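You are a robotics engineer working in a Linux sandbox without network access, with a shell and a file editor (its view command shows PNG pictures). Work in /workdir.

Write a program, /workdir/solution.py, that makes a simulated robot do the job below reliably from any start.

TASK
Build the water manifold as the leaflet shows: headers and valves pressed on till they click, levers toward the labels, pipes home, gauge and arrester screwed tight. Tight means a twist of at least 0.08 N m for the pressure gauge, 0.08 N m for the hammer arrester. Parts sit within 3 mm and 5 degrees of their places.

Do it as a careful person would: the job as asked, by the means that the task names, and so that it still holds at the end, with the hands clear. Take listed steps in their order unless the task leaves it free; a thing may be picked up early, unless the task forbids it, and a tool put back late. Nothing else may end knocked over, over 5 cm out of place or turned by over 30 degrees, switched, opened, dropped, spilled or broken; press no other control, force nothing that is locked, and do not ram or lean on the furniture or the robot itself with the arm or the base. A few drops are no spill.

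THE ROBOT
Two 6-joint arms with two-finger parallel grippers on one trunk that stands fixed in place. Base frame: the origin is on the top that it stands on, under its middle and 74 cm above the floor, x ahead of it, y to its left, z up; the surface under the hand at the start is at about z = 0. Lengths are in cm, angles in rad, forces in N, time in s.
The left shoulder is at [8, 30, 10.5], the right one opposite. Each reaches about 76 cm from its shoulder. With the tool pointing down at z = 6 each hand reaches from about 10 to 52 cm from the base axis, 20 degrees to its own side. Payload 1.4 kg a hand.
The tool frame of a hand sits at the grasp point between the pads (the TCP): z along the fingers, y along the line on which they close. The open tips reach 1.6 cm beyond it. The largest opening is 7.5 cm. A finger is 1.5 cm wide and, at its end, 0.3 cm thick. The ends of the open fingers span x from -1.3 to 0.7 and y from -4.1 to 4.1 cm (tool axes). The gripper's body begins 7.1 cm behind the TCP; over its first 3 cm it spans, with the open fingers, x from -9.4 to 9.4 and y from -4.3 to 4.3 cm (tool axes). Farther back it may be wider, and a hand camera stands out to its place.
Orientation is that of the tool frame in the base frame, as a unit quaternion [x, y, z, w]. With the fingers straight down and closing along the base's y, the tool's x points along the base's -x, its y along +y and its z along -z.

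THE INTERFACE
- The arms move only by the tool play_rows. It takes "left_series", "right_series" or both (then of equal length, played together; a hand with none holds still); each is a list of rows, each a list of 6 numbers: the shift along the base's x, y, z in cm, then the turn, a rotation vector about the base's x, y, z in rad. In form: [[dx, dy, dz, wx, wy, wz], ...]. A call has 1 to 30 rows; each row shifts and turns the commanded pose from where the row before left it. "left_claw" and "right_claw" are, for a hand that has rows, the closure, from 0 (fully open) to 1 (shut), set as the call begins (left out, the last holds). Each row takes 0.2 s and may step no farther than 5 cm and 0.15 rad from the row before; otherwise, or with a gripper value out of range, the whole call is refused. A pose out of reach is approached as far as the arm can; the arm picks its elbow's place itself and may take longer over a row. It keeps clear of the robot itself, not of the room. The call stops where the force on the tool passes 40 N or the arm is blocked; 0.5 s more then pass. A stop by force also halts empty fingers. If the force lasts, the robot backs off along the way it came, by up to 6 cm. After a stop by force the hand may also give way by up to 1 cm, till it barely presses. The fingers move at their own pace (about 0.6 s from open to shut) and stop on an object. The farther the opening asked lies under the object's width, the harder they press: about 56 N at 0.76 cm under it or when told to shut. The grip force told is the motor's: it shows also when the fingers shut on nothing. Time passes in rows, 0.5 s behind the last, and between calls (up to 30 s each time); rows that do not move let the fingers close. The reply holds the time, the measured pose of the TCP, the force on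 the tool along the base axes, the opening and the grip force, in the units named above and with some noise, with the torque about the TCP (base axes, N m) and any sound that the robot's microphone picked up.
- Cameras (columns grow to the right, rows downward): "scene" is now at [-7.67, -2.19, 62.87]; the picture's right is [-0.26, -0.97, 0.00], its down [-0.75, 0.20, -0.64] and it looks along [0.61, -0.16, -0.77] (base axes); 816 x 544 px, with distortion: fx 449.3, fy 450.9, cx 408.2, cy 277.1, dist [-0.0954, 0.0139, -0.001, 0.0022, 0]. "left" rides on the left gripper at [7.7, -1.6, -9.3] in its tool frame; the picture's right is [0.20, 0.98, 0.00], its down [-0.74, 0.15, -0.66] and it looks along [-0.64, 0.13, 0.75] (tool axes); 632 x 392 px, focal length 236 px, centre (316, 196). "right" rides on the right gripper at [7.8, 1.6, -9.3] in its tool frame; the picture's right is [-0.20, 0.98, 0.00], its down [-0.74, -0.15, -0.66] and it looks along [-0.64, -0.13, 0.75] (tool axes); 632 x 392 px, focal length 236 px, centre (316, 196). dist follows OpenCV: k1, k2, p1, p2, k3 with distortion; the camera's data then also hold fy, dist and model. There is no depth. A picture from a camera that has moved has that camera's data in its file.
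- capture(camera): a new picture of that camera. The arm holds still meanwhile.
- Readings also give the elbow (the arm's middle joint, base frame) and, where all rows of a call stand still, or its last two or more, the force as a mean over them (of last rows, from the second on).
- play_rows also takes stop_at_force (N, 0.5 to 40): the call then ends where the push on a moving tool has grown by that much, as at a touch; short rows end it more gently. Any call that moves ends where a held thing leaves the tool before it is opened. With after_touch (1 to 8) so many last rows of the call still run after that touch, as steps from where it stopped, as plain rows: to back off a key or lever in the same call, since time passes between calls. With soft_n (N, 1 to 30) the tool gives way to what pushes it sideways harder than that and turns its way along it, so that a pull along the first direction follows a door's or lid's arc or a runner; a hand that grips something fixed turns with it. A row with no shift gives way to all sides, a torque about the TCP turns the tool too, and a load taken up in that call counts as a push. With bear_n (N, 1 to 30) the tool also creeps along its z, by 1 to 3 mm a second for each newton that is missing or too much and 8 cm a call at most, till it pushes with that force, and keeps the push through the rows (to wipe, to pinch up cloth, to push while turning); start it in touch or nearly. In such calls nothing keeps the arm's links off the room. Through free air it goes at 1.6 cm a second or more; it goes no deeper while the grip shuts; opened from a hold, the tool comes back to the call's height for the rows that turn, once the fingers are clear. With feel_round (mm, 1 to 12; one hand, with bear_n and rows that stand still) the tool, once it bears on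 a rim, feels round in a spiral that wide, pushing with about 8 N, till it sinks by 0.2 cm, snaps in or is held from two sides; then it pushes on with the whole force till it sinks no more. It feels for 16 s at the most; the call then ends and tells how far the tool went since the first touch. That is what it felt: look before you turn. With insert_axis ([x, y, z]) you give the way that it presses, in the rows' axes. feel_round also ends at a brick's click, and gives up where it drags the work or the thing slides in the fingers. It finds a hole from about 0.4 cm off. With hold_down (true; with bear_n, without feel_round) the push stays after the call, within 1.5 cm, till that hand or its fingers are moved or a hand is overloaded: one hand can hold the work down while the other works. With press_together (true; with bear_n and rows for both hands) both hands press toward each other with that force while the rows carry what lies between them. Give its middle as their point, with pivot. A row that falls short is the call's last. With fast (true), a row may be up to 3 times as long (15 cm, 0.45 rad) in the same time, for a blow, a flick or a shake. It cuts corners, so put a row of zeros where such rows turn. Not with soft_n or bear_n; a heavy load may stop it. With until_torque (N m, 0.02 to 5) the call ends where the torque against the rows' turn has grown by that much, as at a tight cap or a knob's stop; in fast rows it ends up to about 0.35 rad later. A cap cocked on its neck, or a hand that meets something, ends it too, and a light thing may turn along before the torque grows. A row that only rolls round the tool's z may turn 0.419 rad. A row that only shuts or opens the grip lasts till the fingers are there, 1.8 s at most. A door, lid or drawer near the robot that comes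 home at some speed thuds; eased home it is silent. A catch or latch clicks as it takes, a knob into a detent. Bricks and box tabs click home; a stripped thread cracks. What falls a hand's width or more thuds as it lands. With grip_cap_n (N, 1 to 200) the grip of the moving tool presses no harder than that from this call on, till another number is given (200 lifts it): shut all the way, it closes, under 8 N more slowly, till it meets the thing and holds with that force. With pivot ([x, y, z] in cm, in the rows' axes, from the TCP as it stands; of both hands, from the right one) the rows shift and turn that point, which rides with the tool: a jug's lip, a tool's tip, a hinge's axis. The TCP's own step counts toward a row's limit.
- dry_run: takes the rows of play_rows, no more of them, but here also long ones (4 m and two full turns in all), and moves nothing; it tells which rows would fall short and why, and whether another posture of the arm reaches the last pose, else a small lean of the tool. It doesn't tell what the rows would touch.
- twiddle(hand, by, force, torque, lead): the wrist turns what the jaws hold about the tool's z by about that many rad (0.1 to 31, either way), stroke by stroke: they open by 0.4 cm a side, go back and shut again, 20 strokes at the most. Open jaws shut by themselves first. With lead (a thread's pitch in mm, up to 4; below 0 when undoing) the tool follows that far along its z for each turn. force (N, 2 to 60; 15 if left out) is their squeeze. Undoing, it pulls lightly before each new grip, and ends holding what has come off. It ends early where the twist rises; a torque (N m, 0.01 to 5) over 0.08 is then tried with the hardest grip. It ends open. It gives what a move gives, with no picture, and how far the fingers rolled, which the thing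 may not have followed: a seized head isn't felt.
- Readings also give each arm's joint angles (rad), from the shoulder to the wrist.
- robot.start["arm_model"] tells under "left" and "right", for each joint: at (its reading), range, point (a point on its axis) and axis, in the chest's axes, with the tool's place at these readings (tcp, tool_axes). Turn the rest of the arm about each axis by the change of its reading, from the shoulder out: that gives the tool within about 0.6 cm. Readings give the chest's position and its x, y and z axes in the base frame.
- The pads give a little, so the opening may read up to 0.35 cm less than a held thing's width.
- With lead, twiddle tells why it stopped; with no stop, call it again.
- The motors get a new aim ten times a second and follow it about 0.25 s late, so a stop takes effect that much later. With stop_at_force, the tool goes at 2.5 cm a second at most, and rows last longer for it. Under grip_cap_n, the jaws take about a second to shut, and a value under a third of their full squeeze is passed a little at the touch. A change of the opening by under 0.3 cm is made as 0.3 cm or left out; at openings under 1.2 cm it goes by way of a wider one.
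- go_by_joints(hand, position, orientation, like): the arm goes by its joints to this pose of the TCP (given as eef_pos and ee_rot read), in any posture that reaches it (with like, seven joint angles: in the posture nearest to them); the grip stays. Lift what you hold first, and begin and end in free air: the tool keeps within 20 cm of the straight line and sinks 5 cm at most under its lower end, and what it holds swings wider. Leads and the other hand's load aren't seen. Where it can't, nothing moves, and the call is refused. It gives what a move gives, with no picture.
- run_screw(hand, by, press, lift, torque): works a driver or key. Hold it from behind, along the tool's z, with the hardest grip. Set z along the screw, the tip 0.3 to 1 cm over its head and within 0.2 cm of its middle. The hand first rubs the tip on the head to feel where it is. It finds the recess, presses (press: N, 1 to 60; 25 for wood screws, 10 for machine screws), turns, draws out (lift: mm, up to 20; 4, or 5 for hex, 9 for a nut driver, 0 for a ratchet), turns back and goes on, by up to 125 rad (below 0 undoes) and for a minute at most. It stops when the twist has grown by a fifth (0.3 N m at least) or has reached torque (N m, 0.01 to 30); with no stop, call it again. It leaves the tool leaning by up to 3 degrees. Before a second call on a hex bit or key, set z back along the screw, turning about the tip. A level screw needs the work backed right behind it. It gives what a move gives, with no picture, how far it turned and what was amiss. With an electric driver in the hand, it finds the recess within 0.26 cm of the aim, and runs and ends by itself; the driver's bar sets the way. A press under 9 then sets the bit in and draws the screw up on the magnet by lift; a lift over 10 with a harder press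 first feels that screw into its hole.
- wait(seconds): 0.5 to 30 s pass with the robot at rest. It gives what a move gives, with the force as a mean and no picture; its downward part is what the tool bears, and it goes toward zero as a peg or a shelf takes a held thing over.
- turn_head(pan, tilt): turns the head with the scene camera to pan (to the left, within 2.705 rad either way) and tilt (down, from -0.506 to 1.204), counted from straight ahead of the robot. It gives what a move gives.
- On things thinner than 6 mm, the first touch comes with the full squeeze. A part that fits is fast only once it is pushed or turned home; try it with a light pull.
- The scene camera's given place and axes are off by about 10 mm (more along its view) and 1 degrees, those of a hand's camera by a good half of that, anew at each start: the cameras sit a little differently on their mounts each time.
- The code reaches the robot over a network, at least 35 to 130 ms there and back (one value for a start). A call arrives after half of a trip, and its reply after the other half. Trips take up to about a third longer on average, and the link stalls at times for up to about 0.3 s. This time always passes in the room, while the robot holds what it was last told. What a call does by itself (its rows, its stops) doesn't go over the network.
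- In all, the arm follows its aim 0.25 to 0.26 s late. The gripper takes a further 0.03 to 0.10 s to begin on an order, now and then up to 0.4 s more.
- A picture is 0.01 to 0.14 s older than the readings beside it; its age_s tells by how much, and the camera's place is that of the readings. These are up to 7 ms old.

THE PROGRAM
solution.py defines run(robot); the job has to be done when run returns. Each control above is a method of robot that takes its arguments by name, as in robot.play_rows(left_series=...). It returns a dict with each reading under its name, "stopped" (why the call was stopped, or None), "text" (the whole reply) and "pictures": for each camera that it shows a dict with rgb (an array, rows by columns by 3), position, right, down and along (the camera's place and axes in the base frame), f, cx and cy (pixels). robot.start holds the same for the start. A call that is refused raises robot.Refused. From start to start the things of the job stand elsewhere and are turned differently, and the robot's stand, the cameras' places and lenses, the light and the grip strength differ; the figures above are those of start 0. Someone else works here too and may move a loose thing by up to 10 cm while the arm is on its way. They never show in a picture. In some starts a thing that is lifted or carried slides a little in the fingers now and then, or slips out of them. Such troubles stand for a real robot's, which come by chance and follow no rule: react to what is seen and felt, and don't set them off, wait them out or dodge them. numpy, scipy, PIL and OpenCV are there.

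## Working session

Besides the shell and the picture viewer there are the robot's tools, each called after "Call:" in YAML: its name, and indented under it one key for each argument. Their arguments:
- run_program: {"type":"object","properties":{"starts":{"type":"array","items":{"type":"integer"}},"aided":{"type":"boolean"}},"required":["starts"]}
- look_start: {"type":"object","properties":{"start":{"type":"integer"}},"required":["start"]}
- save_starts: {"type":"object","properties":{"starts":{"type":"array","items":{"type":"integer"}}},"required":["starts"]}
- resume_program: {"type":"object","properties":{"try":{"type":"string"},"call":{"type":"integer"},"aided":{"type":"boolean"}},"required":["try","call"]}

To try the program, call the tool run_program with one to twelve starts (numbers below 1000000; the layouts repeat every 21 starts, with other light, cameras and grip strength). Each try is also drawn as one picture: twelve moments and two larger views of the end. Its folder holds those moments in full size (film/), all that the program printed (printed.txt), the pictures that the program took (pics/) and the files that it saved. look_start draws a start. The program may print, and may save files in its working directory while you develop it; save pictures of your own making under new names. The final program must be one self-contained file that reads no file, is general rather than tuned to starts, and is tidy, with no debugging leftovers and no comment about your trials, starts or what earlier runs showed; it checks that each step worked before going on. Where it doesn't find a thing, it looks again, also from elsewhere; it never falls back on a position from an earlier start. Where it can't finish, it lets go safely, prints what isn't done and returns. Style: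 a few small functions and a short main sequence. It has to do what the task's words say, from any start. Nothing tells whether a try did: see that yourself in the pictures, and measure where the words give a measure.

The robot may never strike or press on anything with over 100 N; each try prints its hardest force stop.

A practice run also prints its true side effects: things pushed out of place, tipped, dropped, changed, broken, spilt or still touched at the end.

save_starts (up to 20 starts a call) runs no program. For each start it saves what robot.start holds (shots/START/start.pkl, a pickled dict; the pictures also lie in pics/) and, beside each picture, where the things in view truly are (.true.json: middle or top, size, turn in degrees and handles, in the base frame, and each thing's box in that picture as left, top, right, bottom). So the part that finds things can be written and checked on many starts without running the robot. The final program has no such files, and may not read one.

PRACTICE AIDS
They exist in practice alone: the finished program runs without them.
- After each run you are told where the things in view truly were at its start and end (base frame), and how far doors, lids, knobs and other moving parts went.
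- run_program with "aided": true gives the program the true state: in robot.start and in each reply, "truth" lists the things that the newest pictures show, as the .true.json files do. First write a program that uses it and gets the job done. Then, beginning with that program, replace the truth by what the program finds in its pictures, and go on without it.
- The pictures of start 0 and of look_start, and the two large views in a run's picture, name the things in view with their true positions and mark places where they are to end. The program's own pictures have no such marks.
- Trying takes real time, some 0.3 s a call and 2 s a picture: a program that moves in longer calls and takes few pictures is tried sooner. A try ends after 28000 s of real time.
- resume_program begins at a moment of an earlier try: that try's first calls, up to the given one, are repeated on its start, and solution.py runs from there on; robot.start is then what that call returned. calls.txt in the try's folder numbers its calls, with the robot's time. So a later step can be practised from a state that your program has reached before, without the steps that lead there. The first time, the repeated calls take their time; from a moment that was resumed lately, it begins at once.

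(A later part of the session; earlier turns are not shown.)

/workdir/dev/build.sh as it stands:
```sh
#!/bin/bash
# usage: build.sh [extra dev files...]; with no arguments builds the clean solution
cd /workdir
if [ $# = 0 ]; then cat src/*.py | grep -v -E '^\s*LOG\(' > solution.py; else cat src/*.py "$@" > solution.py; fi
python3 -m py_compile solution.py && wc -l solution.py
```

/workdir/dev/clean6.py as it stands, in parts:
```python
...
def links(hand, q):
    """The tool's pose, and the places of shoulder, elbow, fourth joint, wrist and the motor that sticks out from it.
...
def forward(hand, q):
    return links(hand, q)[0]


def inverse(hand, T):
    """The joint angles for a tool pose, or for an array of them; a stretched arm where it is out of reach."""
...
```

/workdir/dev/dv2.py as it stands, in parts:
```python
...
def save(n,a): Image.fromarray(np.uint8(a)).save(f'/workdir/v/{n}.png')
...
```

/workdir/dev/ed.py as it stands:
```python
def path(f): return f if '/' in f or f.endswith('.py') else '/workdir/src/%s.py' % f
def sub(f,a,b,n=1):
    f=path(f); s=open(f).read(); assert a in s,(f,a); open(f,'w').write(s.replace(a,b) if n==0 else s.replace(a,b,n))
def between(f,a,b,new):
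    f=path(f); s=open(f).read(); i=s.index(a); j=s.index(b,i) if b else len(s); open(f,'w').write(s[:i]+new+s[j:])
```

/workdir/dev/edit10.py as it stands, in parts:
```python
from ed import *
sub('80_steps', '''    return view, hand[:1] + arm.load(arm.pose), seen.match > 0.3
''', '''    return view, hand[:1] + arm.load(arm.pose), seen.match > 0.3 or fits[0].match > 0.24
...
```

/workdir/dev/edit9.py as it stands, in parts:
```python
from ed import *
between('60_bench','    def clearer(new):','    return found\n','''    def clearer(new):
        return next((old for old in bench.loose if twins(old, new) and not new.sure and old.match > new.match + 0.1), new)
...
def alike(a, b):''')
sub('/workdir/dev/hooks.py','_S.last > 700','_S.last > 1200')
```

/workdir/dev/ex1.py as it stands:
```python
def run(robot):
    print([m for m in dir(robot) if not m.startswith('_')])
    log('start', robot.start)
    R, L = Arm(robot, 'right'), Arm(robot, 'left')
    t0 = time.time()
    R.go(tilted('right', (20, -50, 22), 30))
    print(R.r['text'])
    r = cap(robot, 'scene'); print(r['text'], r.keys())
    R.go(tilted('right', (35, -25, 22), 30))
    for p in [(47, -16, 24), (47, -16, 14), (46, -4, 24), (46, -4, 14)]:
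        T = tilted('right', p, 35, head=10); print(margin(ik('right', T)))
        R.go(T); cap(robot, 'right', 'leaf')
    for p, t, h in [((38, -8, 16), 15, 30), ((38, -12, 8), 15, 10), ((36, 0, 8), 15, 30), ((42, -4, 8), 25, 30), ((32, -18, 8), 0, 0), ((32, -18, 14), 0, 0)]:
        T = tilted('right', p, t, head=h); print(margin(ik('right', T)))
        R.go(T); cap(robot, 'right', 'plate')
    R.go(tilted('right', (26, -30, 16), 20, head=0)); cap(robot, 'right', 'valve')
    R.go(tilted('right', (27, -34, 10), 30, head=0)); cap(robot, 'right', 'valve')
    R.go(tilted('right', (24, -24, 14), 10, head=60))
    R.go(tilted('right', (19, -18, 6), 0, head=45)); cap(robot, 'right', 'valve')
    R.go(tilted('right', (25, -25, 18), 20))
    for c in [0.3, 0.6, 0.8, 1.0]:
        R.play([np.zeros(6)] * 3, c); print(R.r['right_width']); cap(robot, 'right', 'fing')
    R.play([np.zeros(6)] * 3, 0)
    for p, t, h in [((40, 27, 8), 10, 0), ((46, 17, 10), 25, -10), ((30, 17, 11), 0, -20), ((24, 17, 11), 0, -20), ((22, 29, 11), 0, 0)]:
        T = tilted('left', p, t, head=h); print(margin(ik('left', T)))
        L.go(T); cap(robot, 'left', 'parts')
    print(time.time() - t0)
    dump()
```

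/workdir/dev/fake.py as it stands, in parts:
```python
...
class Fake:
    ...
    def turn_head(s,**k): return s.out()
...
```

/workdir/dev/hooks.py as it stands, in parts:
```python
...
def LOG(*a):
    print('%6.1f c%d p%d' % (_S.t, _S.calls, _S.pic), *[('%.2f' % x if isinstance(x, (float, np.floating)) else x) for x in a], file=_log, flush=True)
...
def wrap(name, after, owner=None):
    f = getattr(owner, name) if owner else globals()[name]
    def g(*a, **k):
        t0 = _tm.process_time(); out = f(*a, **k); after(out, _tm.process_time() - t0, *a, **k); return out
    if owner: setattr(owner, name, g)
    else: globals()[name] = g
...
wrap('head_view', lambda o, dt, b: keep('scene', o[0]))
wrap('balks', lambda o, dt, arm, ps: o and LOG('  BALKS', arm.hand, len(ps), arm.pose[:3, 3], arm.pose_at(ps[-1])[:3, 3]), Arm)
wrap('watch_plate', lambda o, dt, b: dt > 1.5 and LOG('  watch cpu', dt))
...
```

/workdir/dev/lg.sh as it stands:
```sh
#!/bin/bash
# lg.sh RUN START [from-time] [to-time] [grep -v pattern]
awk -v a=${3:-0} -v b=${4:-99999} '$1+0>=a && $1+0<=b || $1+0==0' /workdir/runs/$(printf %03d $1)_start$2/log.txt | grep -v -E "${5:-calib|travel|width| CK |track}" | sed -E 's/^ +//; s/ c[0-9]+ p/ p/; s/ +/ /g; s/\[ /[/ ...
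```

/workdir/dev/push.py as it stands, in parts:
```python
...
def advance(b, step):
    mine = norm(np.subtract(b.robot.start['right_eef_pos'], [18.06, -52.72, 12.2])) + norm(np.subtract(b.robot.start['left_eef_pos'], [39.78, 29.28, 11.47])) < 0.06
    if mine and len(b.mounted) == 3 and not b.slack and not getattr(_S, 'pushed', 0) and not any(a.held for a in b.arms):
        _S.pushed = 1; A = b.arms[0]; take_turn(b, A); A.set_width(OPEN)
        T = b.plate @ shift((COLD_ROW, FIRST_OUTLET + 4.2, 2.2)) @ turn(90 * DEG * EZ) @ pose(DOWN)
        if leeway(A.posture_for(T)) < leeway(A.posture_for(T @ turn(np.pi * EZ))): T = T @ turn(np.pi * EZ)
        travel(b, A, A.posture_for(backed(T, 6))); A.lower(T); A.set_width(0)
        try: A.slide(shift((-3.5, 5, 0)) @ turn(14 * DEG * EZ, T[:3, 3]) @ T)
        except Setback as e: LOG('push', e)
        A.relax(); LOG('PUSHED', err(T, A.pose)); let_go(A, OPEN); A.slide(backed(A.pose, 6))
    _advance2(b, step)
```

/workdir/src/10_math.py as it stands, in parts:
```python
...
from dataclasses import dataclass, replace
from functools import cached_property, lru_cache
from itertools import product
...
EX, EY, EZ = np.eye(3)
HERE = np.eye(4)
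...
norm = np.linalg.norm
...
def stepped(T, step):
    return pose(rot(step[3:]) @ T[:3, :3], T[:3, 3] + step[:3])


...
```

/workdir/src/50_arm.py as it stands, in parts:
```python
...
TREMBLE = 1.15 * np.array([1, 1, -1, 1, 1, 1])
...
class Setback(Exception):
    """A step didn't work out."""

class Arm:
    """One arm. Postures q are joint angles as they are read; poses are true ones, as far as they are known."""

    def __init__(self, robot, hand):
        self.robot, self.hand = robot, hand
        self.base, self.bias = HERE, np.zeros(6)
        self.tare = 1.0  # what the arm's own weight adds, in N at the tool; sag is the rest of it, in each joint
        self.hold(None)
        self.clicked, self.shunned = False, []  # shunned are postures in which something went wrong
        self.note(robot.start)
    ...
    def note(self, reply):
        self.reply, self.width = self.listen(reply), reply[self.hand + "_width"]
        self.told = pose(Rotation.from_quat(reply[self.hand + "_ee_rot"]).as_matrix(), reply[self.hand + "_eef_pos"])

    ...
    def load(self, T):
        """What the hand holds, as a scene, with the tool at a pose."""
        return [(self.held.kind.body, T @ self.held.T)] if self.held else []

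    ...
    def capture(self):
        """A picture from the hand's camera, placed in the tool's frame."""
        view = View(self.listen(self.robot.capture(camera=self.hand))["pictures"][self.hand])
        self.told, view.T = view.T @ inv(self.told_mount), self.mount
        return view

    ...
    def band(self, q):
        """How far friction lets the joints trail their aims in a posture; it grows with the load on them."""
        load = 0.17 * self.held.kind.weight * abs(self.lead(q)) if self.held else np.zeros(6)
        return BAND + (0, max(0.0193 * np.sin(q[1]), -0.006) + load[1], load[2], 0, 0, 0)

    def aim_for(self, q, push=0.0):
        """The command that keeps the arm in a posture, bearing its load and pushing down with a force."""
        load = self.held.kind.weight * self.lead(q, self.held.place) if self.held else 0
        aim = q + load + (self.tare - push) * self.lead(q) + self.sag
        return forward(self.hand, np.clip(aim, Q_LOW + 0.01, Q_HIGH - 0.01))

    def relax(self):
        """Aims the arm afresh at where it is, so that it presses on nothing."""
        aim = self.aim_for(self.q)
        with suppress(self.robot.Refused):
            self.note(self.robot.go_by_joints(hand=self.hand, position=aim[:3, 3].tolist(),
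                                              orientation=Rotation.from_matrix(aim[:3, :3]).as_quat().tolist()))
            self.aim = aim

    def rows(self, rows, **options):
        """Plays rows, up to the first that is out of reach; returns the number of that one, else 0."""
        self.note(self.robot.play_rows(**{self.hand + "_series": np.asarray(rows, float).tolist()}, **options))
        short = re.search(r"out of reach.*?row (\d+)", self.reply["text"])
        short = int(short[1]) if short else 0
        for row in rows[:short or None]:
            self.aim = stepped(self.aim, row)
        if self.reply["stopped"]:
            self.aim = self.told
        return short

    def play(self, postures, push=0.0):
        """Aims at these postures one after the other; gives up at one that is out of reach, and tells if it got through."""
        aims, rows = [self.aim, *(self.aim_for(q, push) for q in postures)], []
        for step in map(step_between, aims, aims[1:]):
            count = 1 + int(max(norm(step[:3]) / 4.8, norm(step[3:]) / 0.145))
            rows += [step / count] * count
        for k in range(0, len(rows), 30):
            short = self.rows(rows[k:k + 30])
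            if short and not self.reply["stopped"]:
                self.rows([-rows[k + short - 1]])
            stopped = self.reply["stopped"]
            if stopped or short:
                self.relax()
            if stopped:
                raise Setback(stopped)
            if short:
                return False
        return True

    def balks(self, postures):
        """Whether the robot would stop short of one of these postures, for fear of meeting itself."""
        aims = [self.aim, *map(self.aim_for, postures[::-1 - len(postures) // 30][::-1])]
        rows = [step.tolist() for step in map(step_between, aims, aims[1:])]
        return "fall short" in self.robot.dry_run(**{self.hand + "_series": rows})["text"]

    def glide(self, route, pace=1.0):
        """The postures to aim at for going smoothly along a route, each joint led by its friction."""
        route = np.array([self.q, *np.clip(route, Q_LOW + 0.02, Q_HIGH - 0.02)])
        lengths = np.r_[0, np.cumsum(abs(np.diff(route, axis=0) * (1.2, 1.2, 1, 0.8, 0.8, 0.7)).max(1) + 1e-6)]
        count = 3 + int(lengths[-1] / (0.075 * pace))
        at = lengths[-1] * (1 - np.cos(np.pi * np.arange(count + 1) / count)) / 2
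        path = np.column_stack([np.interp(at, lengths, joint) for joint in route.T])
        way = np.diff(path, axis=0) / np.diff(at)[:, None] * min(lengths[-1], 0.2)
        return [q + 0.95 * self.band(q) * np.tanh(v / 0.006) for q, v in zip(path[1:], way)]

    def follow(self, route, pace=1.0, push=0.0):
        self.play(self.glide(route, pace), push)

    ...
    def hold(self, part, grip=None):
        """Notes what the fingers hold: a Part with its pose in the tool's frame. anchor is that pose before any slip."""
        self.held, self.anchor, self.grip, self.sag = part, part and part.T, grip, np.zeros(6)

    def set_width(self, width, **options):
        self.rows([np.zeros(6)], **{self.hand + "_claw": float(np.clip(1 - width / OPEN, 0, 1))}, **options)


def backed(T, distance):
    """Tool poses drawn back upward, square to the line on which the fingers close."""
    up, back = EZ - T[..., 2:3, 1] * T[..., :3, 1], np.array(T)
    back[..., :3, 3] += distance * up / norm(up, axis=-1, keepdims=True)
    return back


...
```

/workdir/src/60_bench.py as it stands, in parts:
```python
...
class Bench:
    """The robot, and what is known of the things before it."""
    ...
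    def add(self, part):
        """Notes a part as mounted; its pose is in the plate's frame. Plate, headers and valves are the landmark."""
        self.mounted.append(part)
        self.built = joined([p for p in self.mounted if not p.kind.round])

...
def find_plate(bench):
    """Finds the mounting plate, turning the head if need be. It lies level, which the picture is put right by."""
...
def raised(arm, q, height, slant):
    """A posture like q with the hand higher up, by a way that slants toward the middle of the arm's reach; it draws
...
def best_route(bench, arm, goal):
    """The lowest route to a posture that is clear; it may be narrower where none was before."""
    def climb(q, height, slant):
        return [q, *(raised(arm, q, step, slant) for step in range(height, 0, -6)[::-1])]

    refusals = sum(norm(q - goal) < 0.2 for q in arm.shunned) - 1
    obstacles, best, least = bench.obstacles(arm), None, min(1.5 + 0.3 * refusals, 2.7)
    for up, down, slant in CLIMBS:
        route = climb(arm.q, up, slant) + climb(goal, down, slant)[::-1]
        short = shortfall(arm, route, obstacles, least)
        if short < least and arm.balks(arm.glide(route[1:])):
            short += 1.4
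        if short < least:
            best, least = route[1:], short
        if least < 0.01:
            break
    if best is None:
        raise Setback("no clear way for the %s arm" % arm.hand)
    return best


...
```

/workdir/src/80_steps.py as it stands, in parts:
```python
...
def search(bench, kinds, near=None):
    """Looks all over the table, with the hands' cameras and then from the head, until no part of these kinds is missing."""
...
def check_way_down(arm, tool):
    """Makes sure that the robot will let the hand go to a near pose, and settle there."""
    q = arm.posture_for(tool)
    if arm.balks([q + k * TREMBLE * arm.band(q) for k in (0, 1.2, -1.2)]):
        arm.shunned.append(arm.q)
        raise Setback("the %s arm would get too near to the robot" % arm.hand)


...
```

```bash
cd /workdir/dev; W=170 ./lg.sh 30 43 1560 1625 "calib| CK |track|settle|width|lineup|load|press|twist|idle|watch|est-true"; echo; W=170 ./lg.sh 30 43 2135 2200 "calib| CK |track|settle|width|lineup|load|press|twist|idle|watch|est-true"; echo; W=170 ./lg.sh 30 43 2740 2760 "calib| CK |track|width|lineup|load|press|twist|idle|watch|est-true"; grep "out of reach" ../runs/030_start85/log.txt | cut -c1-220; for s in 35 79 85 43; do tail -1 ../runs/030_start$s/log.txt; ls -ld --time-style=full-iso ../runs/030_start$s | cut -c30-; done
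```

```text
1566.4 p153 travel right [13.3 -52.14 6.04] miss [-0.10 -0.10 -0.06|-0.8 -0.9 0.1]
1566.4 p154 pre 0.88 [0.12 0.05 -0.3 ] [18.4 -30.68 1.75]
1566.4 p154 SETBACK the blue lever valve isn't where it was
1566.4 p155 PLAN blue lever valve [14.65 -53.65 1.15] right steps 2 h[-0.5 -0.2 3. ] w5.4/4.2 tilt 39->54 to [23. -10. 1.] up1 cost 3.8
1574.9 p155 say dry_run every row is in reach
1574.9 p155 say dry_run every row is in reach
1578.0 p155 travel right [15.2 -53.12 6.3 ] miss [-0.15 -0.16 0.16|-0.9 -1.0 0.7]
1578.0 p156 pre 0.79 [0.08 0.03 0. ] [0.35 0.21 -0.03]
1578.0 p156 say dry_run right hand would fall short: row 1 (row 1: the arm would meet the robot's body; short by 1.5 cm and 0.0 rad; no clear posture reaches the last pos
1578.0 p156 BALKS right 3 [15.21 -53.13 6.29] [14.72 -53.26 2.04]
1578.0 p156 SETBACK the right arm would get too near to the robot
1578.0 p157 PLAN blue lever valve [14.72 -53.62 1.16] right steps 2 h[-0.5 -0.1 3.9] w5.4/5.3 tilt 37->54 to [23. -10. 1.] up1 cost 5.1
1586.2 p157 say dry_run every row is in reach
1586.2 p157 say dry_run every row is in reach
1589.2 p157 travel right [13.75 -52.87 6.09] miss [-0.16 -0.08 0.00|-1.1 -0.4 -0.4]
1589.2 p158 pre 0.85 [-0.05 -0.05 0.01] [-0.28 -0.16 -0.05]
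1589.2 p158 say dry_run right hand would fall short: row 1 (row 1: the arm would meet the robot's body; short by 1.5 cm and 0.0 rad; no clear posture reaches the last pos
1589.2 p158 BALKS right 3 [13.72 -52.91 6.13] [14.09 -52.63 1.98]
1589.2 p158 SETBACK the right arm would get too near to the robot
1589.2 p159 PLAN blue lever valve [14.67 -53.67 1.17] right steps 3 h[-0.5 -0.1 3.9] w5.4/5.0 tilt 3->3 to [23. -21. 2.] up0 cost 0.8
1597.0 p159 say dry_run every row is in reach
1597.0 p159 say dry_run every row is in reach
1601.0 p159 travel right [13.79 -53. 5.81] miss [-0.39 0.37 -0.14|-0.0 -0.7 0.1]
1601.0 p160 pre 0.94 [0.02 0.26 0.06] [0.6 0.36 0.29]
1601.0 p160 say dry_run every row is in reach
1614.6 p162 PLAN blue lever valve [14.36 -53.17 5.2 ] right steps 3 h[-0.5 -0.1 3.9] w5.4/4.8 tilt 3->3 to [23. -21. 2.] up0 cost 0.0
1614.6 p162 say dry_run every row is in reach

2138.8 p207 travel right [3.4 -62.27 11.96] miss [0.03 0.29 -0.69|0.1 -0.6 -0.5]
2139.8 p207 say dry_run every row is in reach
2139.8 p207 say dry_run every row is in reach
2151.6 p207 travel left [12.69 -17.65 5.9 ] miss [-0.66 -0.13 -0.31|0.4 0.5 -0.8]
2151.6 p208 pre 0.87 [0.57 -0.39 0.08] [-0.32 -1.06 -0.1 ]
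2151.6 p208 say dry_run left hand would fall short: row 1, 2 (row 1: the arm would meet the robot's body; short by 0.3 cm and 0.0 rad; another posture of the arm reaches 
2151.6 p208 BALKS left 3 [12.72 -17.71 5.89] [13.82 -18.79 3.64]
2151.6 p208 SETBACK the left arm would get too near to the robot
2151.6 p209 PLAN blue lever valve [15.53 -19.4 1.2 ] left steps 2 h[-0.5 -0.1 5.9] w5.4/5.4 tilt 27->63 to [23. 6. 1.] up1 cost 3.0
2162.1 p209 say dry_run every row is in reach
2162.1 p209 say dry_run left hand would fall short: row 12 (row 12: the arm would meet the robot's body; short by 0.4 cm and 0.0 rad; no clear posture reaches the last po
2162.1 p209 BALKS left 12 [12.78 -17.59 5.76] [13.05 -19.39 4.86]
2162.1 p209 say dry_run left hand would fall short: row 12 (row 12: the arm would meet the robot's body; short by 0.8 cm and 0.017 rad; another posture of the arm reaches
2162.1 p209 BALKS left 14 [12.78 -17.59 5.76] [12.75 -19.06 7.01]
2162.1 p209 say dry_run left hand would fall short: row 11 (row 11: the arm would meet the robot's body; short by 0.5 cm and 0.017 rad; no clear posture reaches the last 
2162.1 p209 BALKS left 12 [12.78 -17.59 5.76] [12.66 -18.69 4.89]
2162.1 p209 say dry_run left hand would fall short: row 15 (row 15: the arm would meet the robot's body; short by 0.5 cm and 0.0 rad; no clear posture reaches the last po
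2162.1 p209 BALKS left 16 [12.78 -17.59 5.76] [12.99 -18.55 4.83]
2162.1 p209 say dry_run left hand would fall short: row 15, 16 (row 15: the arm would meet the robot's body; short by 0.9 cm and 0.0 rad; no clear posture reaches the las
2162.1 p209 BALKS left 16 [12.78 -17.59 5.76] [13.02 -18.65 3.97]
2162.1 p209 say dry_run left hand would fall short: row 15 (row 15: the arm would meet the robot's body; short by 1.0 cm and 0.017 rad; another posture of the arm reaches
2162.1 p209 BALKS left 17 [12.78 -17.59 5.76] [12.75 -19.06 7.01]
2162.1 p209 say dry_run left hand would fall short: row 17 (row 17: the arm would meet the robot's body; short by 1.1 cm and 0.017 rad; another posture of the arm reaches
2162.1 p209 BALKS left 19 [12.78 -17.59 5.76] [12.75 -19.06 7.01]
2167.4 p209 say dry_run every row is in reach
2167.4 p209 say dry_run left hand would fall short: row 10 (row 10: the arm would meet the robot's body; short by 0.5 cm and 0.0 rad; no clear posture reaches the last po
2167.4 p209 BALKS left 10 [12.8 -18.5 6.05] [13.05 -19.39 4.86]
2167.4 p209 say dry_run every row is in reach
2170.8 p209 travel left [12.48 -18.86 6.42] miss [-0.27 -0.01 0.50|-0.3 0.4 0.0]
2170.8 p210 pre 0.88 [0.04 0.04 0.04] [-0.12 -0.42 -0.29]
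2170.8 p210 say dry_run left hand would fall short: row 1, 2, 3 (row 1: the arm would meet the robot's body; short by 3.8 cm and 0.017 rad; no clear posture reaches the l
2170.8 p210 BALKS left 3 [12.48 -18.88 6.38] [13. -18.86 3.43]
2170.8 p210 SETBACK the left arm would get too near to the robot
2170.8 p211 PLAN blue lever valve [15.57 -19.37 1.27] right steps 3 h[-0.5 -0.1 3.9] w5.4/5.0 tilt 9->9 to [23. -21. 2.] up0 cost 1.1
2170.8 p211 say dry_run every row is in reach
2192.2 p211 travel left [26.64 43.37 14.22] miss [-0.20 0.08 -0.03|0.4 1.0 0.3]
2193.2 p211 say dry_run every row is in reach
2193.2 p211 say dry_run every row is in reach

2745.0 p269 travel right [48.33 -40.82 9.68] miss [-0.12 0.51 -0.47|-0.1 -0.2 1.0]
2745.0 p270 pre 0.82 [-0.19 -0.29 -0.03] [0.04 0.37 -0.14]
2745.0 p270 say dry_run every row is in reach
2747.7 p270 settle right miss [-0.19 0.33 -0.73|-0.2 -0.0 0.2] F [0.4, -0.2, 0.2] tare 0.09
2750.1 p270 settle right miss [-0.18 0.31 -0.68|-0.4 -0.2 0.1] F [1.6, -0.5, 0.0] tare 0.09
2752.5 p270 settle right miss [-0.17 0.30 -0.60|-0.4 -0.2 0.1] F [2.5, -0.2, 0.9] tare 0.09
2754.9 p270 settle right miss [-0.32 0.28 -0.91|-0.3 0.0 0.2] F [-0.4, 1.3, -0.3] tare 0.09
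2757.3 p270 settle right miss [-0.21 0.29 -0.84|-0.3 -0.1 0.2] F [1.8, 0.5, -0.7] tare 0.09
2757.3 p270 SETBACK the right hand doesn't get to its place
2758.8 p271 say dry_run every row is in reach
2591.6 c1217 p258    say play_rows left hand out of reach, approached as far as the arm can: row 12 (row 12: the arm would meet the robot's body; short by 0.6 cm and 0.0 rad)
2596.0 c1230 p258    say play_rows left hand out of reach, approached as far as the arm can: row 1 (row 1: the arm would meet the robot's body; short by 1.1 cm and 0.017 rad)
3284.5 c1636 p352 cpu total 712.05
4 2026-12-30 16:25:06.998725856 +0000 ../runs/030_start35
3069.6 c1452 p341 cpu total 720.52
8 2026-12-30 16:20:59.494716810 +0000 ../runs/030_start79
3296.9 c1632 p358 cpu total 797.68
4 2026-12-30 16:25:14.802726141 +0000 ../runs/030_start85
3209.3 c1574 p344 cpu total 715.76
8 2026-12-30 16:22:14.226719542 +0000 ../runs/030_start43
```

```bash
cd /workdir/dev; for d in ../runs/028_start* ../runs/027_start*; do echo "$(basename $d) $(stat -c %y $d | cut -c12-19) $(tail -1 $d/calls.txt | cut -c1-30)"; done; W=170 ./lg.sh 30 35 190 222 "calib| CK |track|width|lineup|load|press|twist|idle|watch|est-true|every row"
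python3 - <<'E'
from ed import *
f='50_arm'
sub('10_math','from functools import cached_property, lru_cache','from functools import cached_property, lru_cache, reduce')
sub(f,'''class Arm:
''','''def short_rows(reply):
    """The numbers of the rows that fall short, and by about how much the first of them does."""
    listed = re.search(r"(?:arm can|fall short): row ([\\d, ]+)", reply["text"])
    if not listed:
        return [], 0.0
    by = re.search(r"short by ([\\d.]+) cm and ([\\d.]+) rad", reply["text"])
    return [int(n) for n in re.findall(r"\\d+", listed[1])], float(by[1]) + 10 * float(by[2]) if by else 9.0


class Arm:
''')
between(f,'    def rows(self, rows, **options):','    def glide(','''    def rows(self, rows, **options):
        """Plays rows, of which the first that falls short is the last; returns how many were played."""
        self.note(self.robot.play_rows(**{self.hand + "_series": np.asarray(rows, float).tolist()}, **options))
        played = min(short_rows(self.reply)[0], default=len(rows))
        self.aim = self.told if self.reply["stopped"] else reduce(stepped, rows[:played], self.aim)
        return played

    def play(self, postures, push=0.0):
        """Aims at these postures one after the other, and gives up where it falls far short. Tells whether all were
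        within reach."""
        aims, rows, worst = [self.aim, *(self.aim_for(q, push) for q in postures)], [], 0.0
        for step in map(step_between, aims, aims[1:]):
            count = 1 + int(max(norm(step[:3]) / 4.8, norm(step[3:]) / 0.145))
            rows += [step / count] * count
        while rows:
            played = self.rows(rows[:30])
            stopped, worst = self.reply["stopped"], max(worst, short_rows(self.reply)[1])
            if stopped:
                self.relax()
                raise Setback(stopped)
            if worst > 1.3:
                self.rows([-rows[played - 1]])
                self.relax()
                break
            rows = rows[played:]
        return worst == 0

    def balk(self, postures):
        """How much the robot would balk at these postures, lest it meet itself; 0 if not at all."""
        aims = [self.aim, *map(self.aim_for, postures[::-1 - len(postures) // 30][::-1])]
        rows = [step.tolist() for step in map(step_between, aims, aims[1:])]
        short, by = short_rows(self.robot.dry_run(**{self.hand + "_series": rows}))
        return min((len(short) + by) / 2, 2.0)

    def setbacks_at(self, q):
        return sum(norm(q - other) < 0.2 for other in self.shunned)

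''')
f='60_bench'
sub(f,'''    refusals = sum(norm(q - goal) < 0.2 for q in arm.shunned) - 1
    obstacles, best, least = bench.obstacles(arm), None, min(1.5 + 0.3 * refusals, 2.7)
''','''    obstacles, best, least = bench.obstacles(arm), None, min(1.2 + 0.3 * arm.setbacks_at(goal), 2.7)
''')
sub(f,'''        if short < least and arm.balks(arm.glide(route[1:])):
            short += 1.4
''','''        if short < least:
            short += arm.balk(arm.glide(route[1:]))
''')
sub('80_steps','''    if arm.balks([q + k * TREMBLE * arm.band(q) for k in (0, 1.2, -1.2)]):''','''    if arm.balk([q + k * TREMBLE * arm.band(q) for k in (0, 1.2, -1.2)]) > min(0.3 * arm.setbacks_at(arm.q), 1.5):''')
sub('/workdir/dev/hooks.py',"wrap('balks', lambda o, dt, arm, ps: o and LOG('  BALKS', arm.hand,","wrap('balk', lambda o, dt, arm, ps: o and LOG('  BALKS', o, arm.hand,")
E
cat > z6.py <<'E'
from dv2 import *
import re as _re
# parser on every logged reply
seen=set()
for f in glob.glob('/workdir/runs/0[23]*/log.txt'):
    for l in open(f):
        if ' say ' in l and ('out of reach' in l or 'fall short' in l or 'every row' in l):
            r=short_rows({'text':l}); seen.add((len(r[0]),round(r[1],1)>1.3,r[1]==9.0,'every' in l))
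print(sorted(seen))
class Fake:
    class Refused(Exception): pass
    def __init__(s,wall): s.cmd=forward('right',np.array([0.2,0.4,1.5,1.2,1.57,0])); s.wall=wall; s.calls=[]
    def rep(s,text='',stopped=None):
        T=s.cmd.copy(); T[1,3]=min(T[1,3],s.wall)
        return {'text':text,'stopped':stopped,'right_width':7.5,'right_ee_rot':Rotation.from_matrix(T[:3,:3]).as_quat(),'right_eef_pos':T[:3,3]}
    def play_rows(s,right_series,**k):
        s.calls.append(len(right_series)); assert 1<=len(right_series)<=30
        for i,r in enumerate(right_series):
            assert norm(r[:3])<=5 and norm(r[3:])<=.15
            s.cmd=stepped(s.cmd,np.array(r)); d=s.cmd[1,3]-s.wall
            if d>0.3: return s.rep("right hand out of reach, approached as far as the arm can: row %d (row %d: the arm would meet the robot's body; short by %.1f cm and 0.0 rad)"%(i+1,i+1,d))
        return s.rep()
    def dry_run(s,right_series): assert len(right_series)<=30; return {'text':'every row is in reach'}
    def go_by_joints(s,**k): raise s.Refused()
for wall in (99,-11.5,-16):
    A=Arm.__new__(Arm); A.robot=Fake(wall); A.hand='right'; A.base=HERE; A.bias=np.zeros(6); A.tare=1; A.hold(None); A.clicked=False; A.shunned=[]; A.note(A.robot.rep()); A.aim=A.told
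    q=A.q; route=[q+(0.4,0,0,0,0,1.5),q+(-0.5,0,0,0,0,-1.5)]
    print(forward('right',route[0])[1,3], A.balk(A.glide(route)), A.play(A.glide(route)), A.robot.calls, abs(A.aim-A.robot.cmd).max(), A.q-route[-1])
    A.set_width(3); print(abs(A.aim-A.robot.cmd).max())
E
python3 z6.py
```

```text
028_start76 12:24:27 1150 2993.3 s play_rows
028_start77 12:32:37 1205 3013.7 s play_rows
028_start78 12:34:08 1287 3173.4 s play_rows
028_start79 11:10:40 452 1489.2 s play_rows
028_start80 12:25:47 1064 2818.5 s play_rows
028_start81 12:38:12 1179 3324.8 s play_rows
028_start82 12:37:11 1196 3235.5 s play_rows
028_start83 12:48:41 1414 3505.0 s play_rows
028_start84 12:22:12 1075 2843.7 s play_rows
028_start85 14:11:25 1903 5584.1 s play_rows
028_start86 12:14:40 1069 2832.8 s play_rows
028_start87 12:29:35 1253 3166.1 s play_rows
027_start31 09:31:19 1210 3148.5 s play_rows
027_start38 09:27:36 1070 2877.2 s play_rows
027_start43 09:30:49 1164 3143.4 s play_rows
027_start44 09:23:44 1084 2890.5 s play_rows
027_start46 09:53:29 1370 3709.1 s play_rows
027_start47 09:34:57 1149 3045.2 s play_rows
027_start48 09:45:29 1315 3531.0 s play_rows
027_start50 09:55:50 1513 3715.0 s play_rows
027_start51 10:00:45 1521 4019.1 s play_rows
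027_start53 09:43:33 1136 3212.4 s play_rows
027_start54 09:35:37 1109 2969.4 s play_rows
027_start58 09:21:52 1104 2950.6 s play_rows
191.6 p29 settle left miss [0.09 -0.05 0.23|0.1 -0.2 -0.1] F [0.2, -0.4, 0.0] tare 0.77
193.9 p29 settle left miss [0.12 -0.07 0.19|0.2 -0.2 -0.1] F [-0.6, -0.4, 0.2] tare 0.77
197.6 p31 PLAN hot water header [31.8 29.7 6.56] left steps 3 h[0. -5.5 4.6] w3.6/3.6 tilt 46->45 to [20. 39. 0.] up1 cost 0.0
207.8 p31 travel left [24.17 41.7 9.8 ] miss [-0.11 -0.55 0.60|-2.2 0.1 0.1]
209.9 p32 say play_rows the left forearm leant on something, up to 16 N
212.3 p32 say play_rows the left forearm leant on something, up to 16 N
212.3 p32 settle left miss [0.21 0.34 1.54|1.8 -1.1 0.5] F [-0.6, -2.0, 0.4] tare 0.77
214.7 p32 say play_rows the left forearm leant on something, up to 16 N
214.7 p32 settle left miss [0.26 0.32 1.75|1.1 -1.6 0.4] F [-0.5, -1.2, 3.2] tare 0.77
217.1 p32 say play_rows the left forearm leant on something, up to 17 N
217.1 p32 settle left miss [0.23 0.30 1.64|1.5 -1.5 0.5] F [-1.0, -2.5, -1.0] tare 0.77
217.8 p32 say play_rows the left forearm leant on something, up to 11 N
218.8 p32 say play_rows the left forearm leant on something, up to 5 N
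[(0, False, False, True), (1, False, False, False), (1, True, False, False), (2, False, False, False), (2, True, False, False), (3, False, False, False), (3, True, False, False), (5, False, False, False), (6, True, False, False), (7, True, False, False), (8, True, False, False), (9, True, False, False), (10, True, False, False), (11, True, False, False), (12, False, False, False), (12, True, False, False), (15, True, False, False), (16, True, False, False), (17, True, False, False), (18, True, False, False)]
-4.857880347836681 0.0 True [30, 15] 2.220446049250313e-16 [-0.007 -0.005 -0.003 -0.001  0.004 -0.012]
2.220446049250313e-16
-4.857880347836681 0.0 False [30, 30, 1] 1.1102230246251565e-16 [ 0.741 -0.026  0.028 -0.007 -0.005  2.473]
1.1102230246251565e-16
-4.857880347836681 0.0 False [30, 30, 1] 1.1102230246251565e-16 [ 0.643 -0.022  0.023 -0.005 -0.004  2.111]
1.1102230246251565e-16
```

```bash
cd /workdir/dev; cat > z7.py <<'E'
from dv2 import *
import re as _re
def seg(a,b,c,d):
    t=np.linspace(0,1,40)[:,None]; P=a+t*(b-a); Q=c+t*(d-c); return norm(P[:,None]-Q[None],axis=2).min()
for f in sorted(glob.glob('/workdir/runs/0[23]*/log.txt')):
    done={}
    for l in open(f):
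        m=_re.match(r'\s*(\S+) c\d+ p(\d+).*the (left|right) (\w+( \w+)?) leant on something, up to (\d+)',l)
        if m: k=(int(m[2]),m[3],m[4]); done.setdefault(k,[]).append(int(m[6]))
    for (p,h,w),F in done.items():
        try: d=pickle.load(open(os.path.dirname(f)+'/view%03d.pkl'%p,'rb'))
        except Exception: print(f,p,'no view'); continue
        a=d['arms'][h=='right']; T=forward(h,a['q']); q=inverse(h,backed(T,-2.5)); T2,(s,e,fo,wr,mo)=links(h,q)
        print(f[14:-8],p,h,w,max(F),len(F),'held' if a['held'] else '-',T[:3,3].round(0),'q',q.round(2),'4th',fo.round(0),'wrist',wr.round(0),'motor',mo.round(0),'d up %.1f %.1f %.1f'%(seg(s,e,fo,fo),seg(s,e,wr,wr),seg(s,e,mo,mo)),'d base %.1f %.1f'%(seg(s-10*EZ,s,wr,wr),seg(s-10*EZ,s,mo,mo)))
E
python3 z7.py | sed -E 's/ +/ /g; s/\[ /[/g'
```

```text
024_start17 141 right forearm 6 4 - [17. -22. 6.] q [0.26 0.18 2.22 1.25 1.39 0.5 ] 4th [33. -23. 22.] wrist [29. -24. 16.] motor [34. -22. 13.] d up 23.1 20.7 26.4 d base 22.7 27.4
024_start19 173 right forearm 16 6 held [15. -1. 11.] q [0.71 0.11 2.34 0.68 0.63 1.64] 4th [25. -14. 22.] wrist [25. -14. 14.] motor [30. -10. 14.] d up 21.7 22.6 28.6 d base 23.5 29.4
026_start32 190 left forearm 7 1 held [23. 11. 9.] q [1.52 0.05 2.48 0.74 2.49 -1.47] 4th [7. 8. 20.] wrist [7. 9. 13.] motor [7. 3. 12.] d up 19.8 19.3 25.3 d base 19.6 25.5
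027_start38 111 right forearm 27 7 held [23. -10. 11.] q [1.56 0.07 2.49 0.77 2.65 -1.43] 4th [6. -8. 20.] wrist [6. -9. 12.] motor [6. -3. 11.] d up 19.6 18.8 24.7 d base 19.1 24.9
027_start58 71 right forearm 5 2 held [22. -6. 11.] q [1.61 0.06 2.54 0.38 2.68 -1.73] 4th [5. -9. 19.] wrist [5. -7. 12.] motor [5. -2. 13.] d up 18.8 20.4 26.3 d base 20.6 26.5
030_start35 32 left forearm 17 6 held [26. 40. 11.] q [-1.08 0.32 2.08 1.35 0.91 0.77] 4th [21. 58. 22.] wrist [19. 54. 16.] motor [21. 58. 12.] d up 24.3 22.3 28.0 d base 25.6 30.1
```

```bash
cd /workdir/dev; python3 - <<'E'
from PIL import Image
import glob
fs=[sorted(glob.glob('/workdir/shots/%d/pics/*scene.png'%s))[0] for s in (35,0,1,2,3,4,5,6,7)]
W=Image.new('RGB',(544*3,363*3))
for k,f in enumerate(fs): W.paste(Image.open(f).resize((544,363)),(k%3*544,k//3*363))
W.save('/workdir/v/a.png')
E
ls ../runs/030_start35/film | head -20
```

```text
00_0s.png
01_656s.png
02_1440s.png
03_1874s.png
04_2210s.png
05_2400s.png
06_2624s.png
07_2779s.png
08_2908s.png
09_3006s.png
10_3128s.png
11_3285s.png
```

View /workdir/v/a.png

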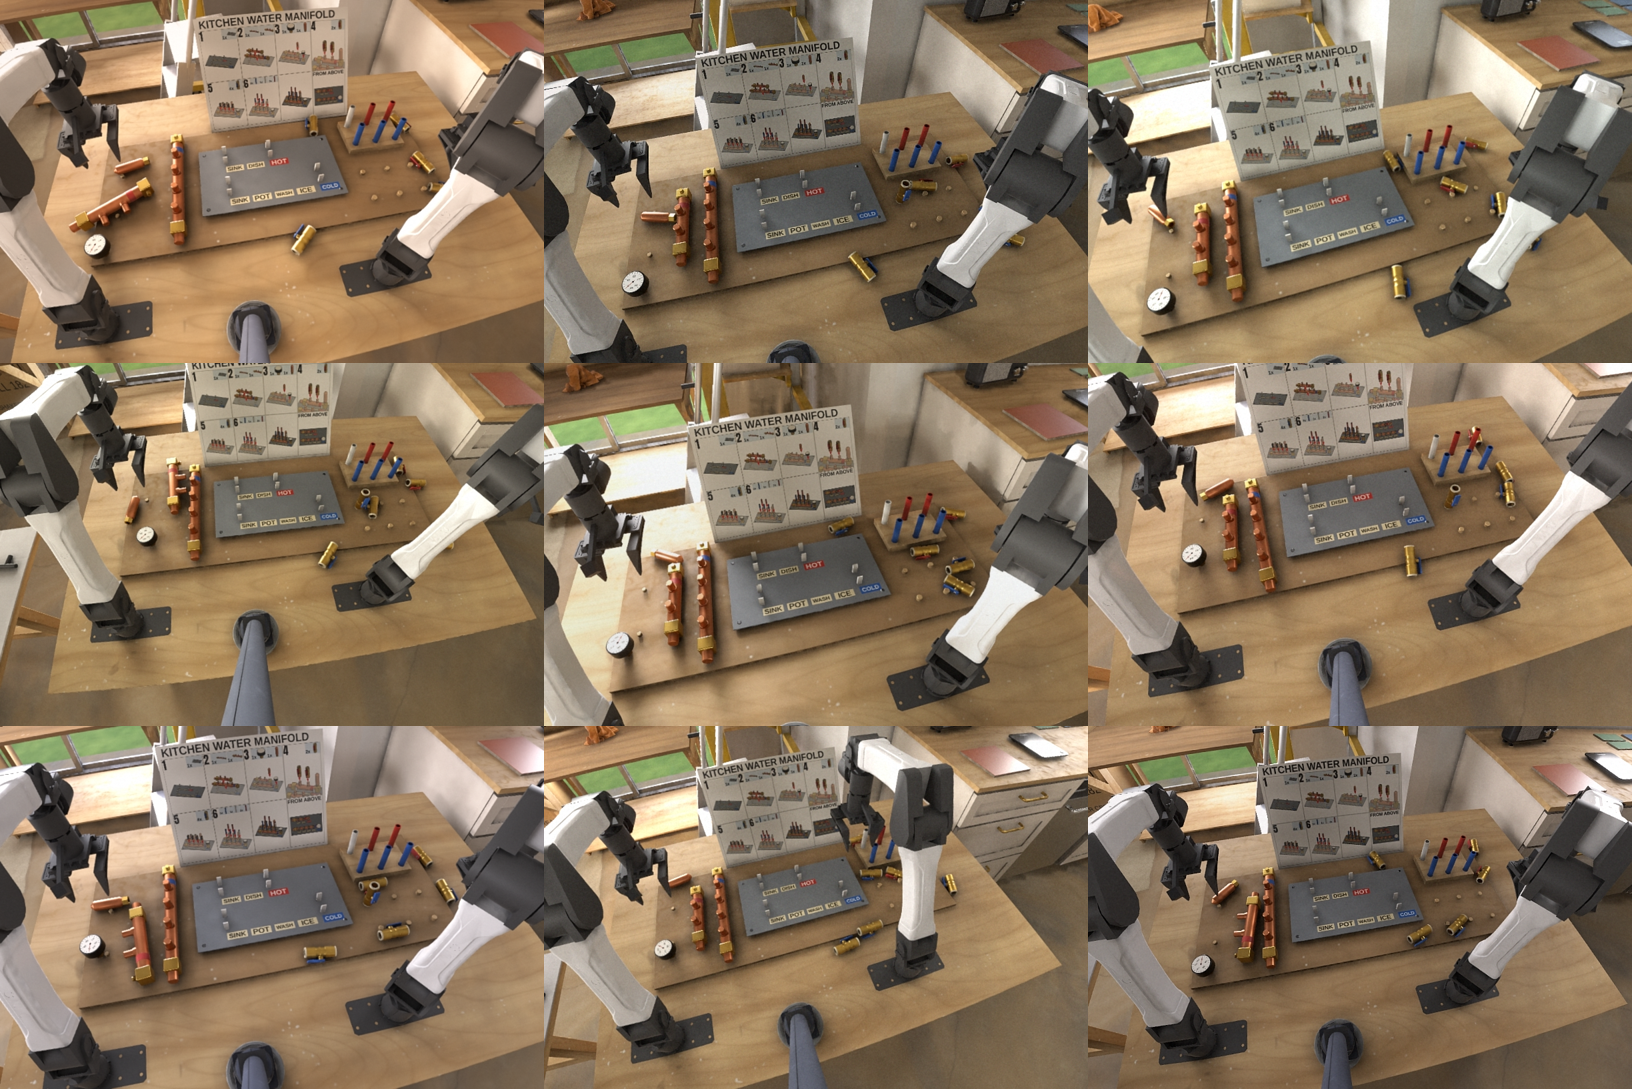

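View /workdir/runs/030_start35/film.png

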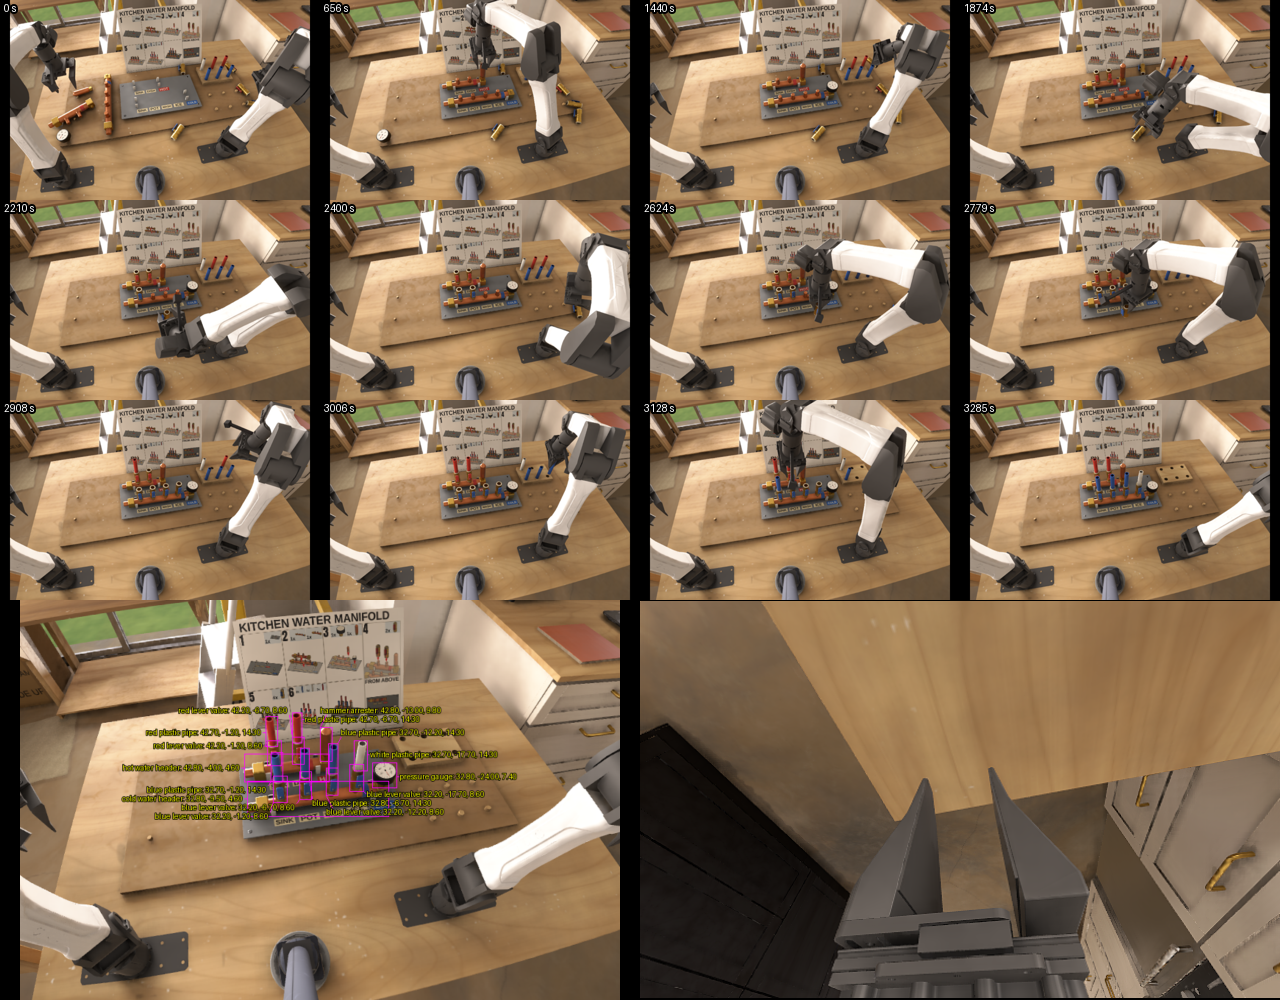

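```bash
cd /workdir/dev; cat > ex10.py <<'E'
def run(robot):
    b=Bench(robot); L,R=b.arms
    find_plate(b)
    L.follow([raised(L,L.q,8,0),raised(L,L.q,8,0)+(0.6,0,0,0,0,0)])
    for pan,tilt in ((1.2,0.7),(1.9,0.7),(-1.4,0.6)):
        robot.turn_head(pan=pan,tilt=tilt); robot.capture(camera='scene')
    print(L.balk([L.q+0.01]), L.balk(L.glide([L.q+(1.9,0,0.5,0,0,0)])))
E
./build.sh dev/ex10.py
```

```text
2089 solution.py
```

Call:
run_program:
  starts: [35]
  aided: true

```text
start 35: the program ran to its end; ended at 13 s after 12 calls; force stops 0; side effects: none; picture: runs/031_start35/film.png
truly, at the start (base frame, cm): blue plastic pipe middle [40.8, -35.0, 5.4], turned -90.0 degrees; blue plastic pipe middle [40.8, -41.0, 5.4], turned -90.0 degrees; blue plastic pipe middle [40.8, -47.0, 5.4], turned -90.0 degrees; white plastic pipe middle [47.8, -35.0, 5.4], turned -90.0 degrees; red plastic pipe middle [47.8, -41.0, 5.4], turned -90.0 degrees; red plastic pipe middle [47.8, -47.0, 5.4], turned -90.0 degrees; cold water header middle [36.1, 13.5, 3.7], turned 0.0 degrees; pressure gauge middle [21.5, 30.9, 3.2], turned -73.0 degrees; blue lever valve middle [16.6, -51.2, 1.6], turned 107.0 degrees; blue lever valve middle [16.7, -13.5, 1.6], turned 100.0 degrees; blue lever valve middle [23.0, -52.6, 2.0], turned -24.0 degrees; blue lever valve middle [50.4, -25.1, 2.0], turned 75.0 degrees; hot water header middle [31.7, 29.3, 2.4], turned -64.0 degrees; hammer arrester middle [44.8, 26.0, 2.1], turned 109.0 degrees; red lever valve middle [47.1, -52.2, 2.0], turned -72.0 degrees; red lever valve middle [31.4, -51.2, 2.0], turned 105.0 degrees
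truly, at the end (base frame, cm): blue plastic pipe middle [40.8, -35.0, 5.4], turned -90.0 degrees; blue plastic pipe middle [40.8, -41.0, 5.4], turned -90.0 degrees; blue plastic pipe middle [40.8, -47.0, 5.4], turned -90.0 degrees; white plastic pipe middle [47.8, -35.0, 5.4], turned -90.0 degrees; red plastic pipe middle [47.8, -41.0, 5.4], turned -90.0 degrees; red plastic pipe middle [47.8, -47.0, 5.4], turned -90.0 degrees; cold water header middle [36.1, 13.5, 3.7], turned 0.0 degrees; blue lever valve middle [16.6, -51.2, 1.6], turned 107.0 degrees; blue lever valve middle [23.0, -52.6, 2.0], turned -24.0 degrees; blue lever valve middle [50.4, -25.1, 2.0], turned 75.0 degrees; hot water header middle [31.7, 29.3, 2.4], turned -64.0 degrees; hammer arrester middle [44.8, 26.0, 2.1], turned 109.0 degrees; red lever valve middle [47.1, -52.2, 2.0], turned -72.0 degrees; red lever valve middle [31.4, -51.2, 2.0], turned 105.0 degrees; manifold mounting plate middle [36.3, -10.0, 2.7], turned -90.0 degrees; plumbing parts board middle [36.3, -10.0, 1.4], turned -90.0 degrees
0.0 2.0
```

```bash
cd /workdir/dev; ls ../runs/031_start35/pics; python3 - <<'E'
from PIL import Image
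import glob
fs=sorted(glob.glob('/workdir/runs/031_start35/pics/*scene.png'))[-3:]
W=Image.new('RGB',(816*2,544*2))
for k,f in enumerate(fs): W.paste(Image.open(f),(k%2*816,k//2*544))
W.save('/workdir/v/a.png'); print(fs)
E
```

```text
000_left.json
000_left.png
000_right.json
000_right.png
000_scene.json
000_scene.png
003_scene.json
003_scene.png
007_scene.json
007_scene.png
009_scene.json
009_scene.png
011_scene.json
011_scene.png
['/workdir/runs/031_start35/pics/007_scene.png', '/workdir/runs/031_start35/pics/009_scene.png', '/workdir/runs/031_start35/pics/011_scene.png']
```

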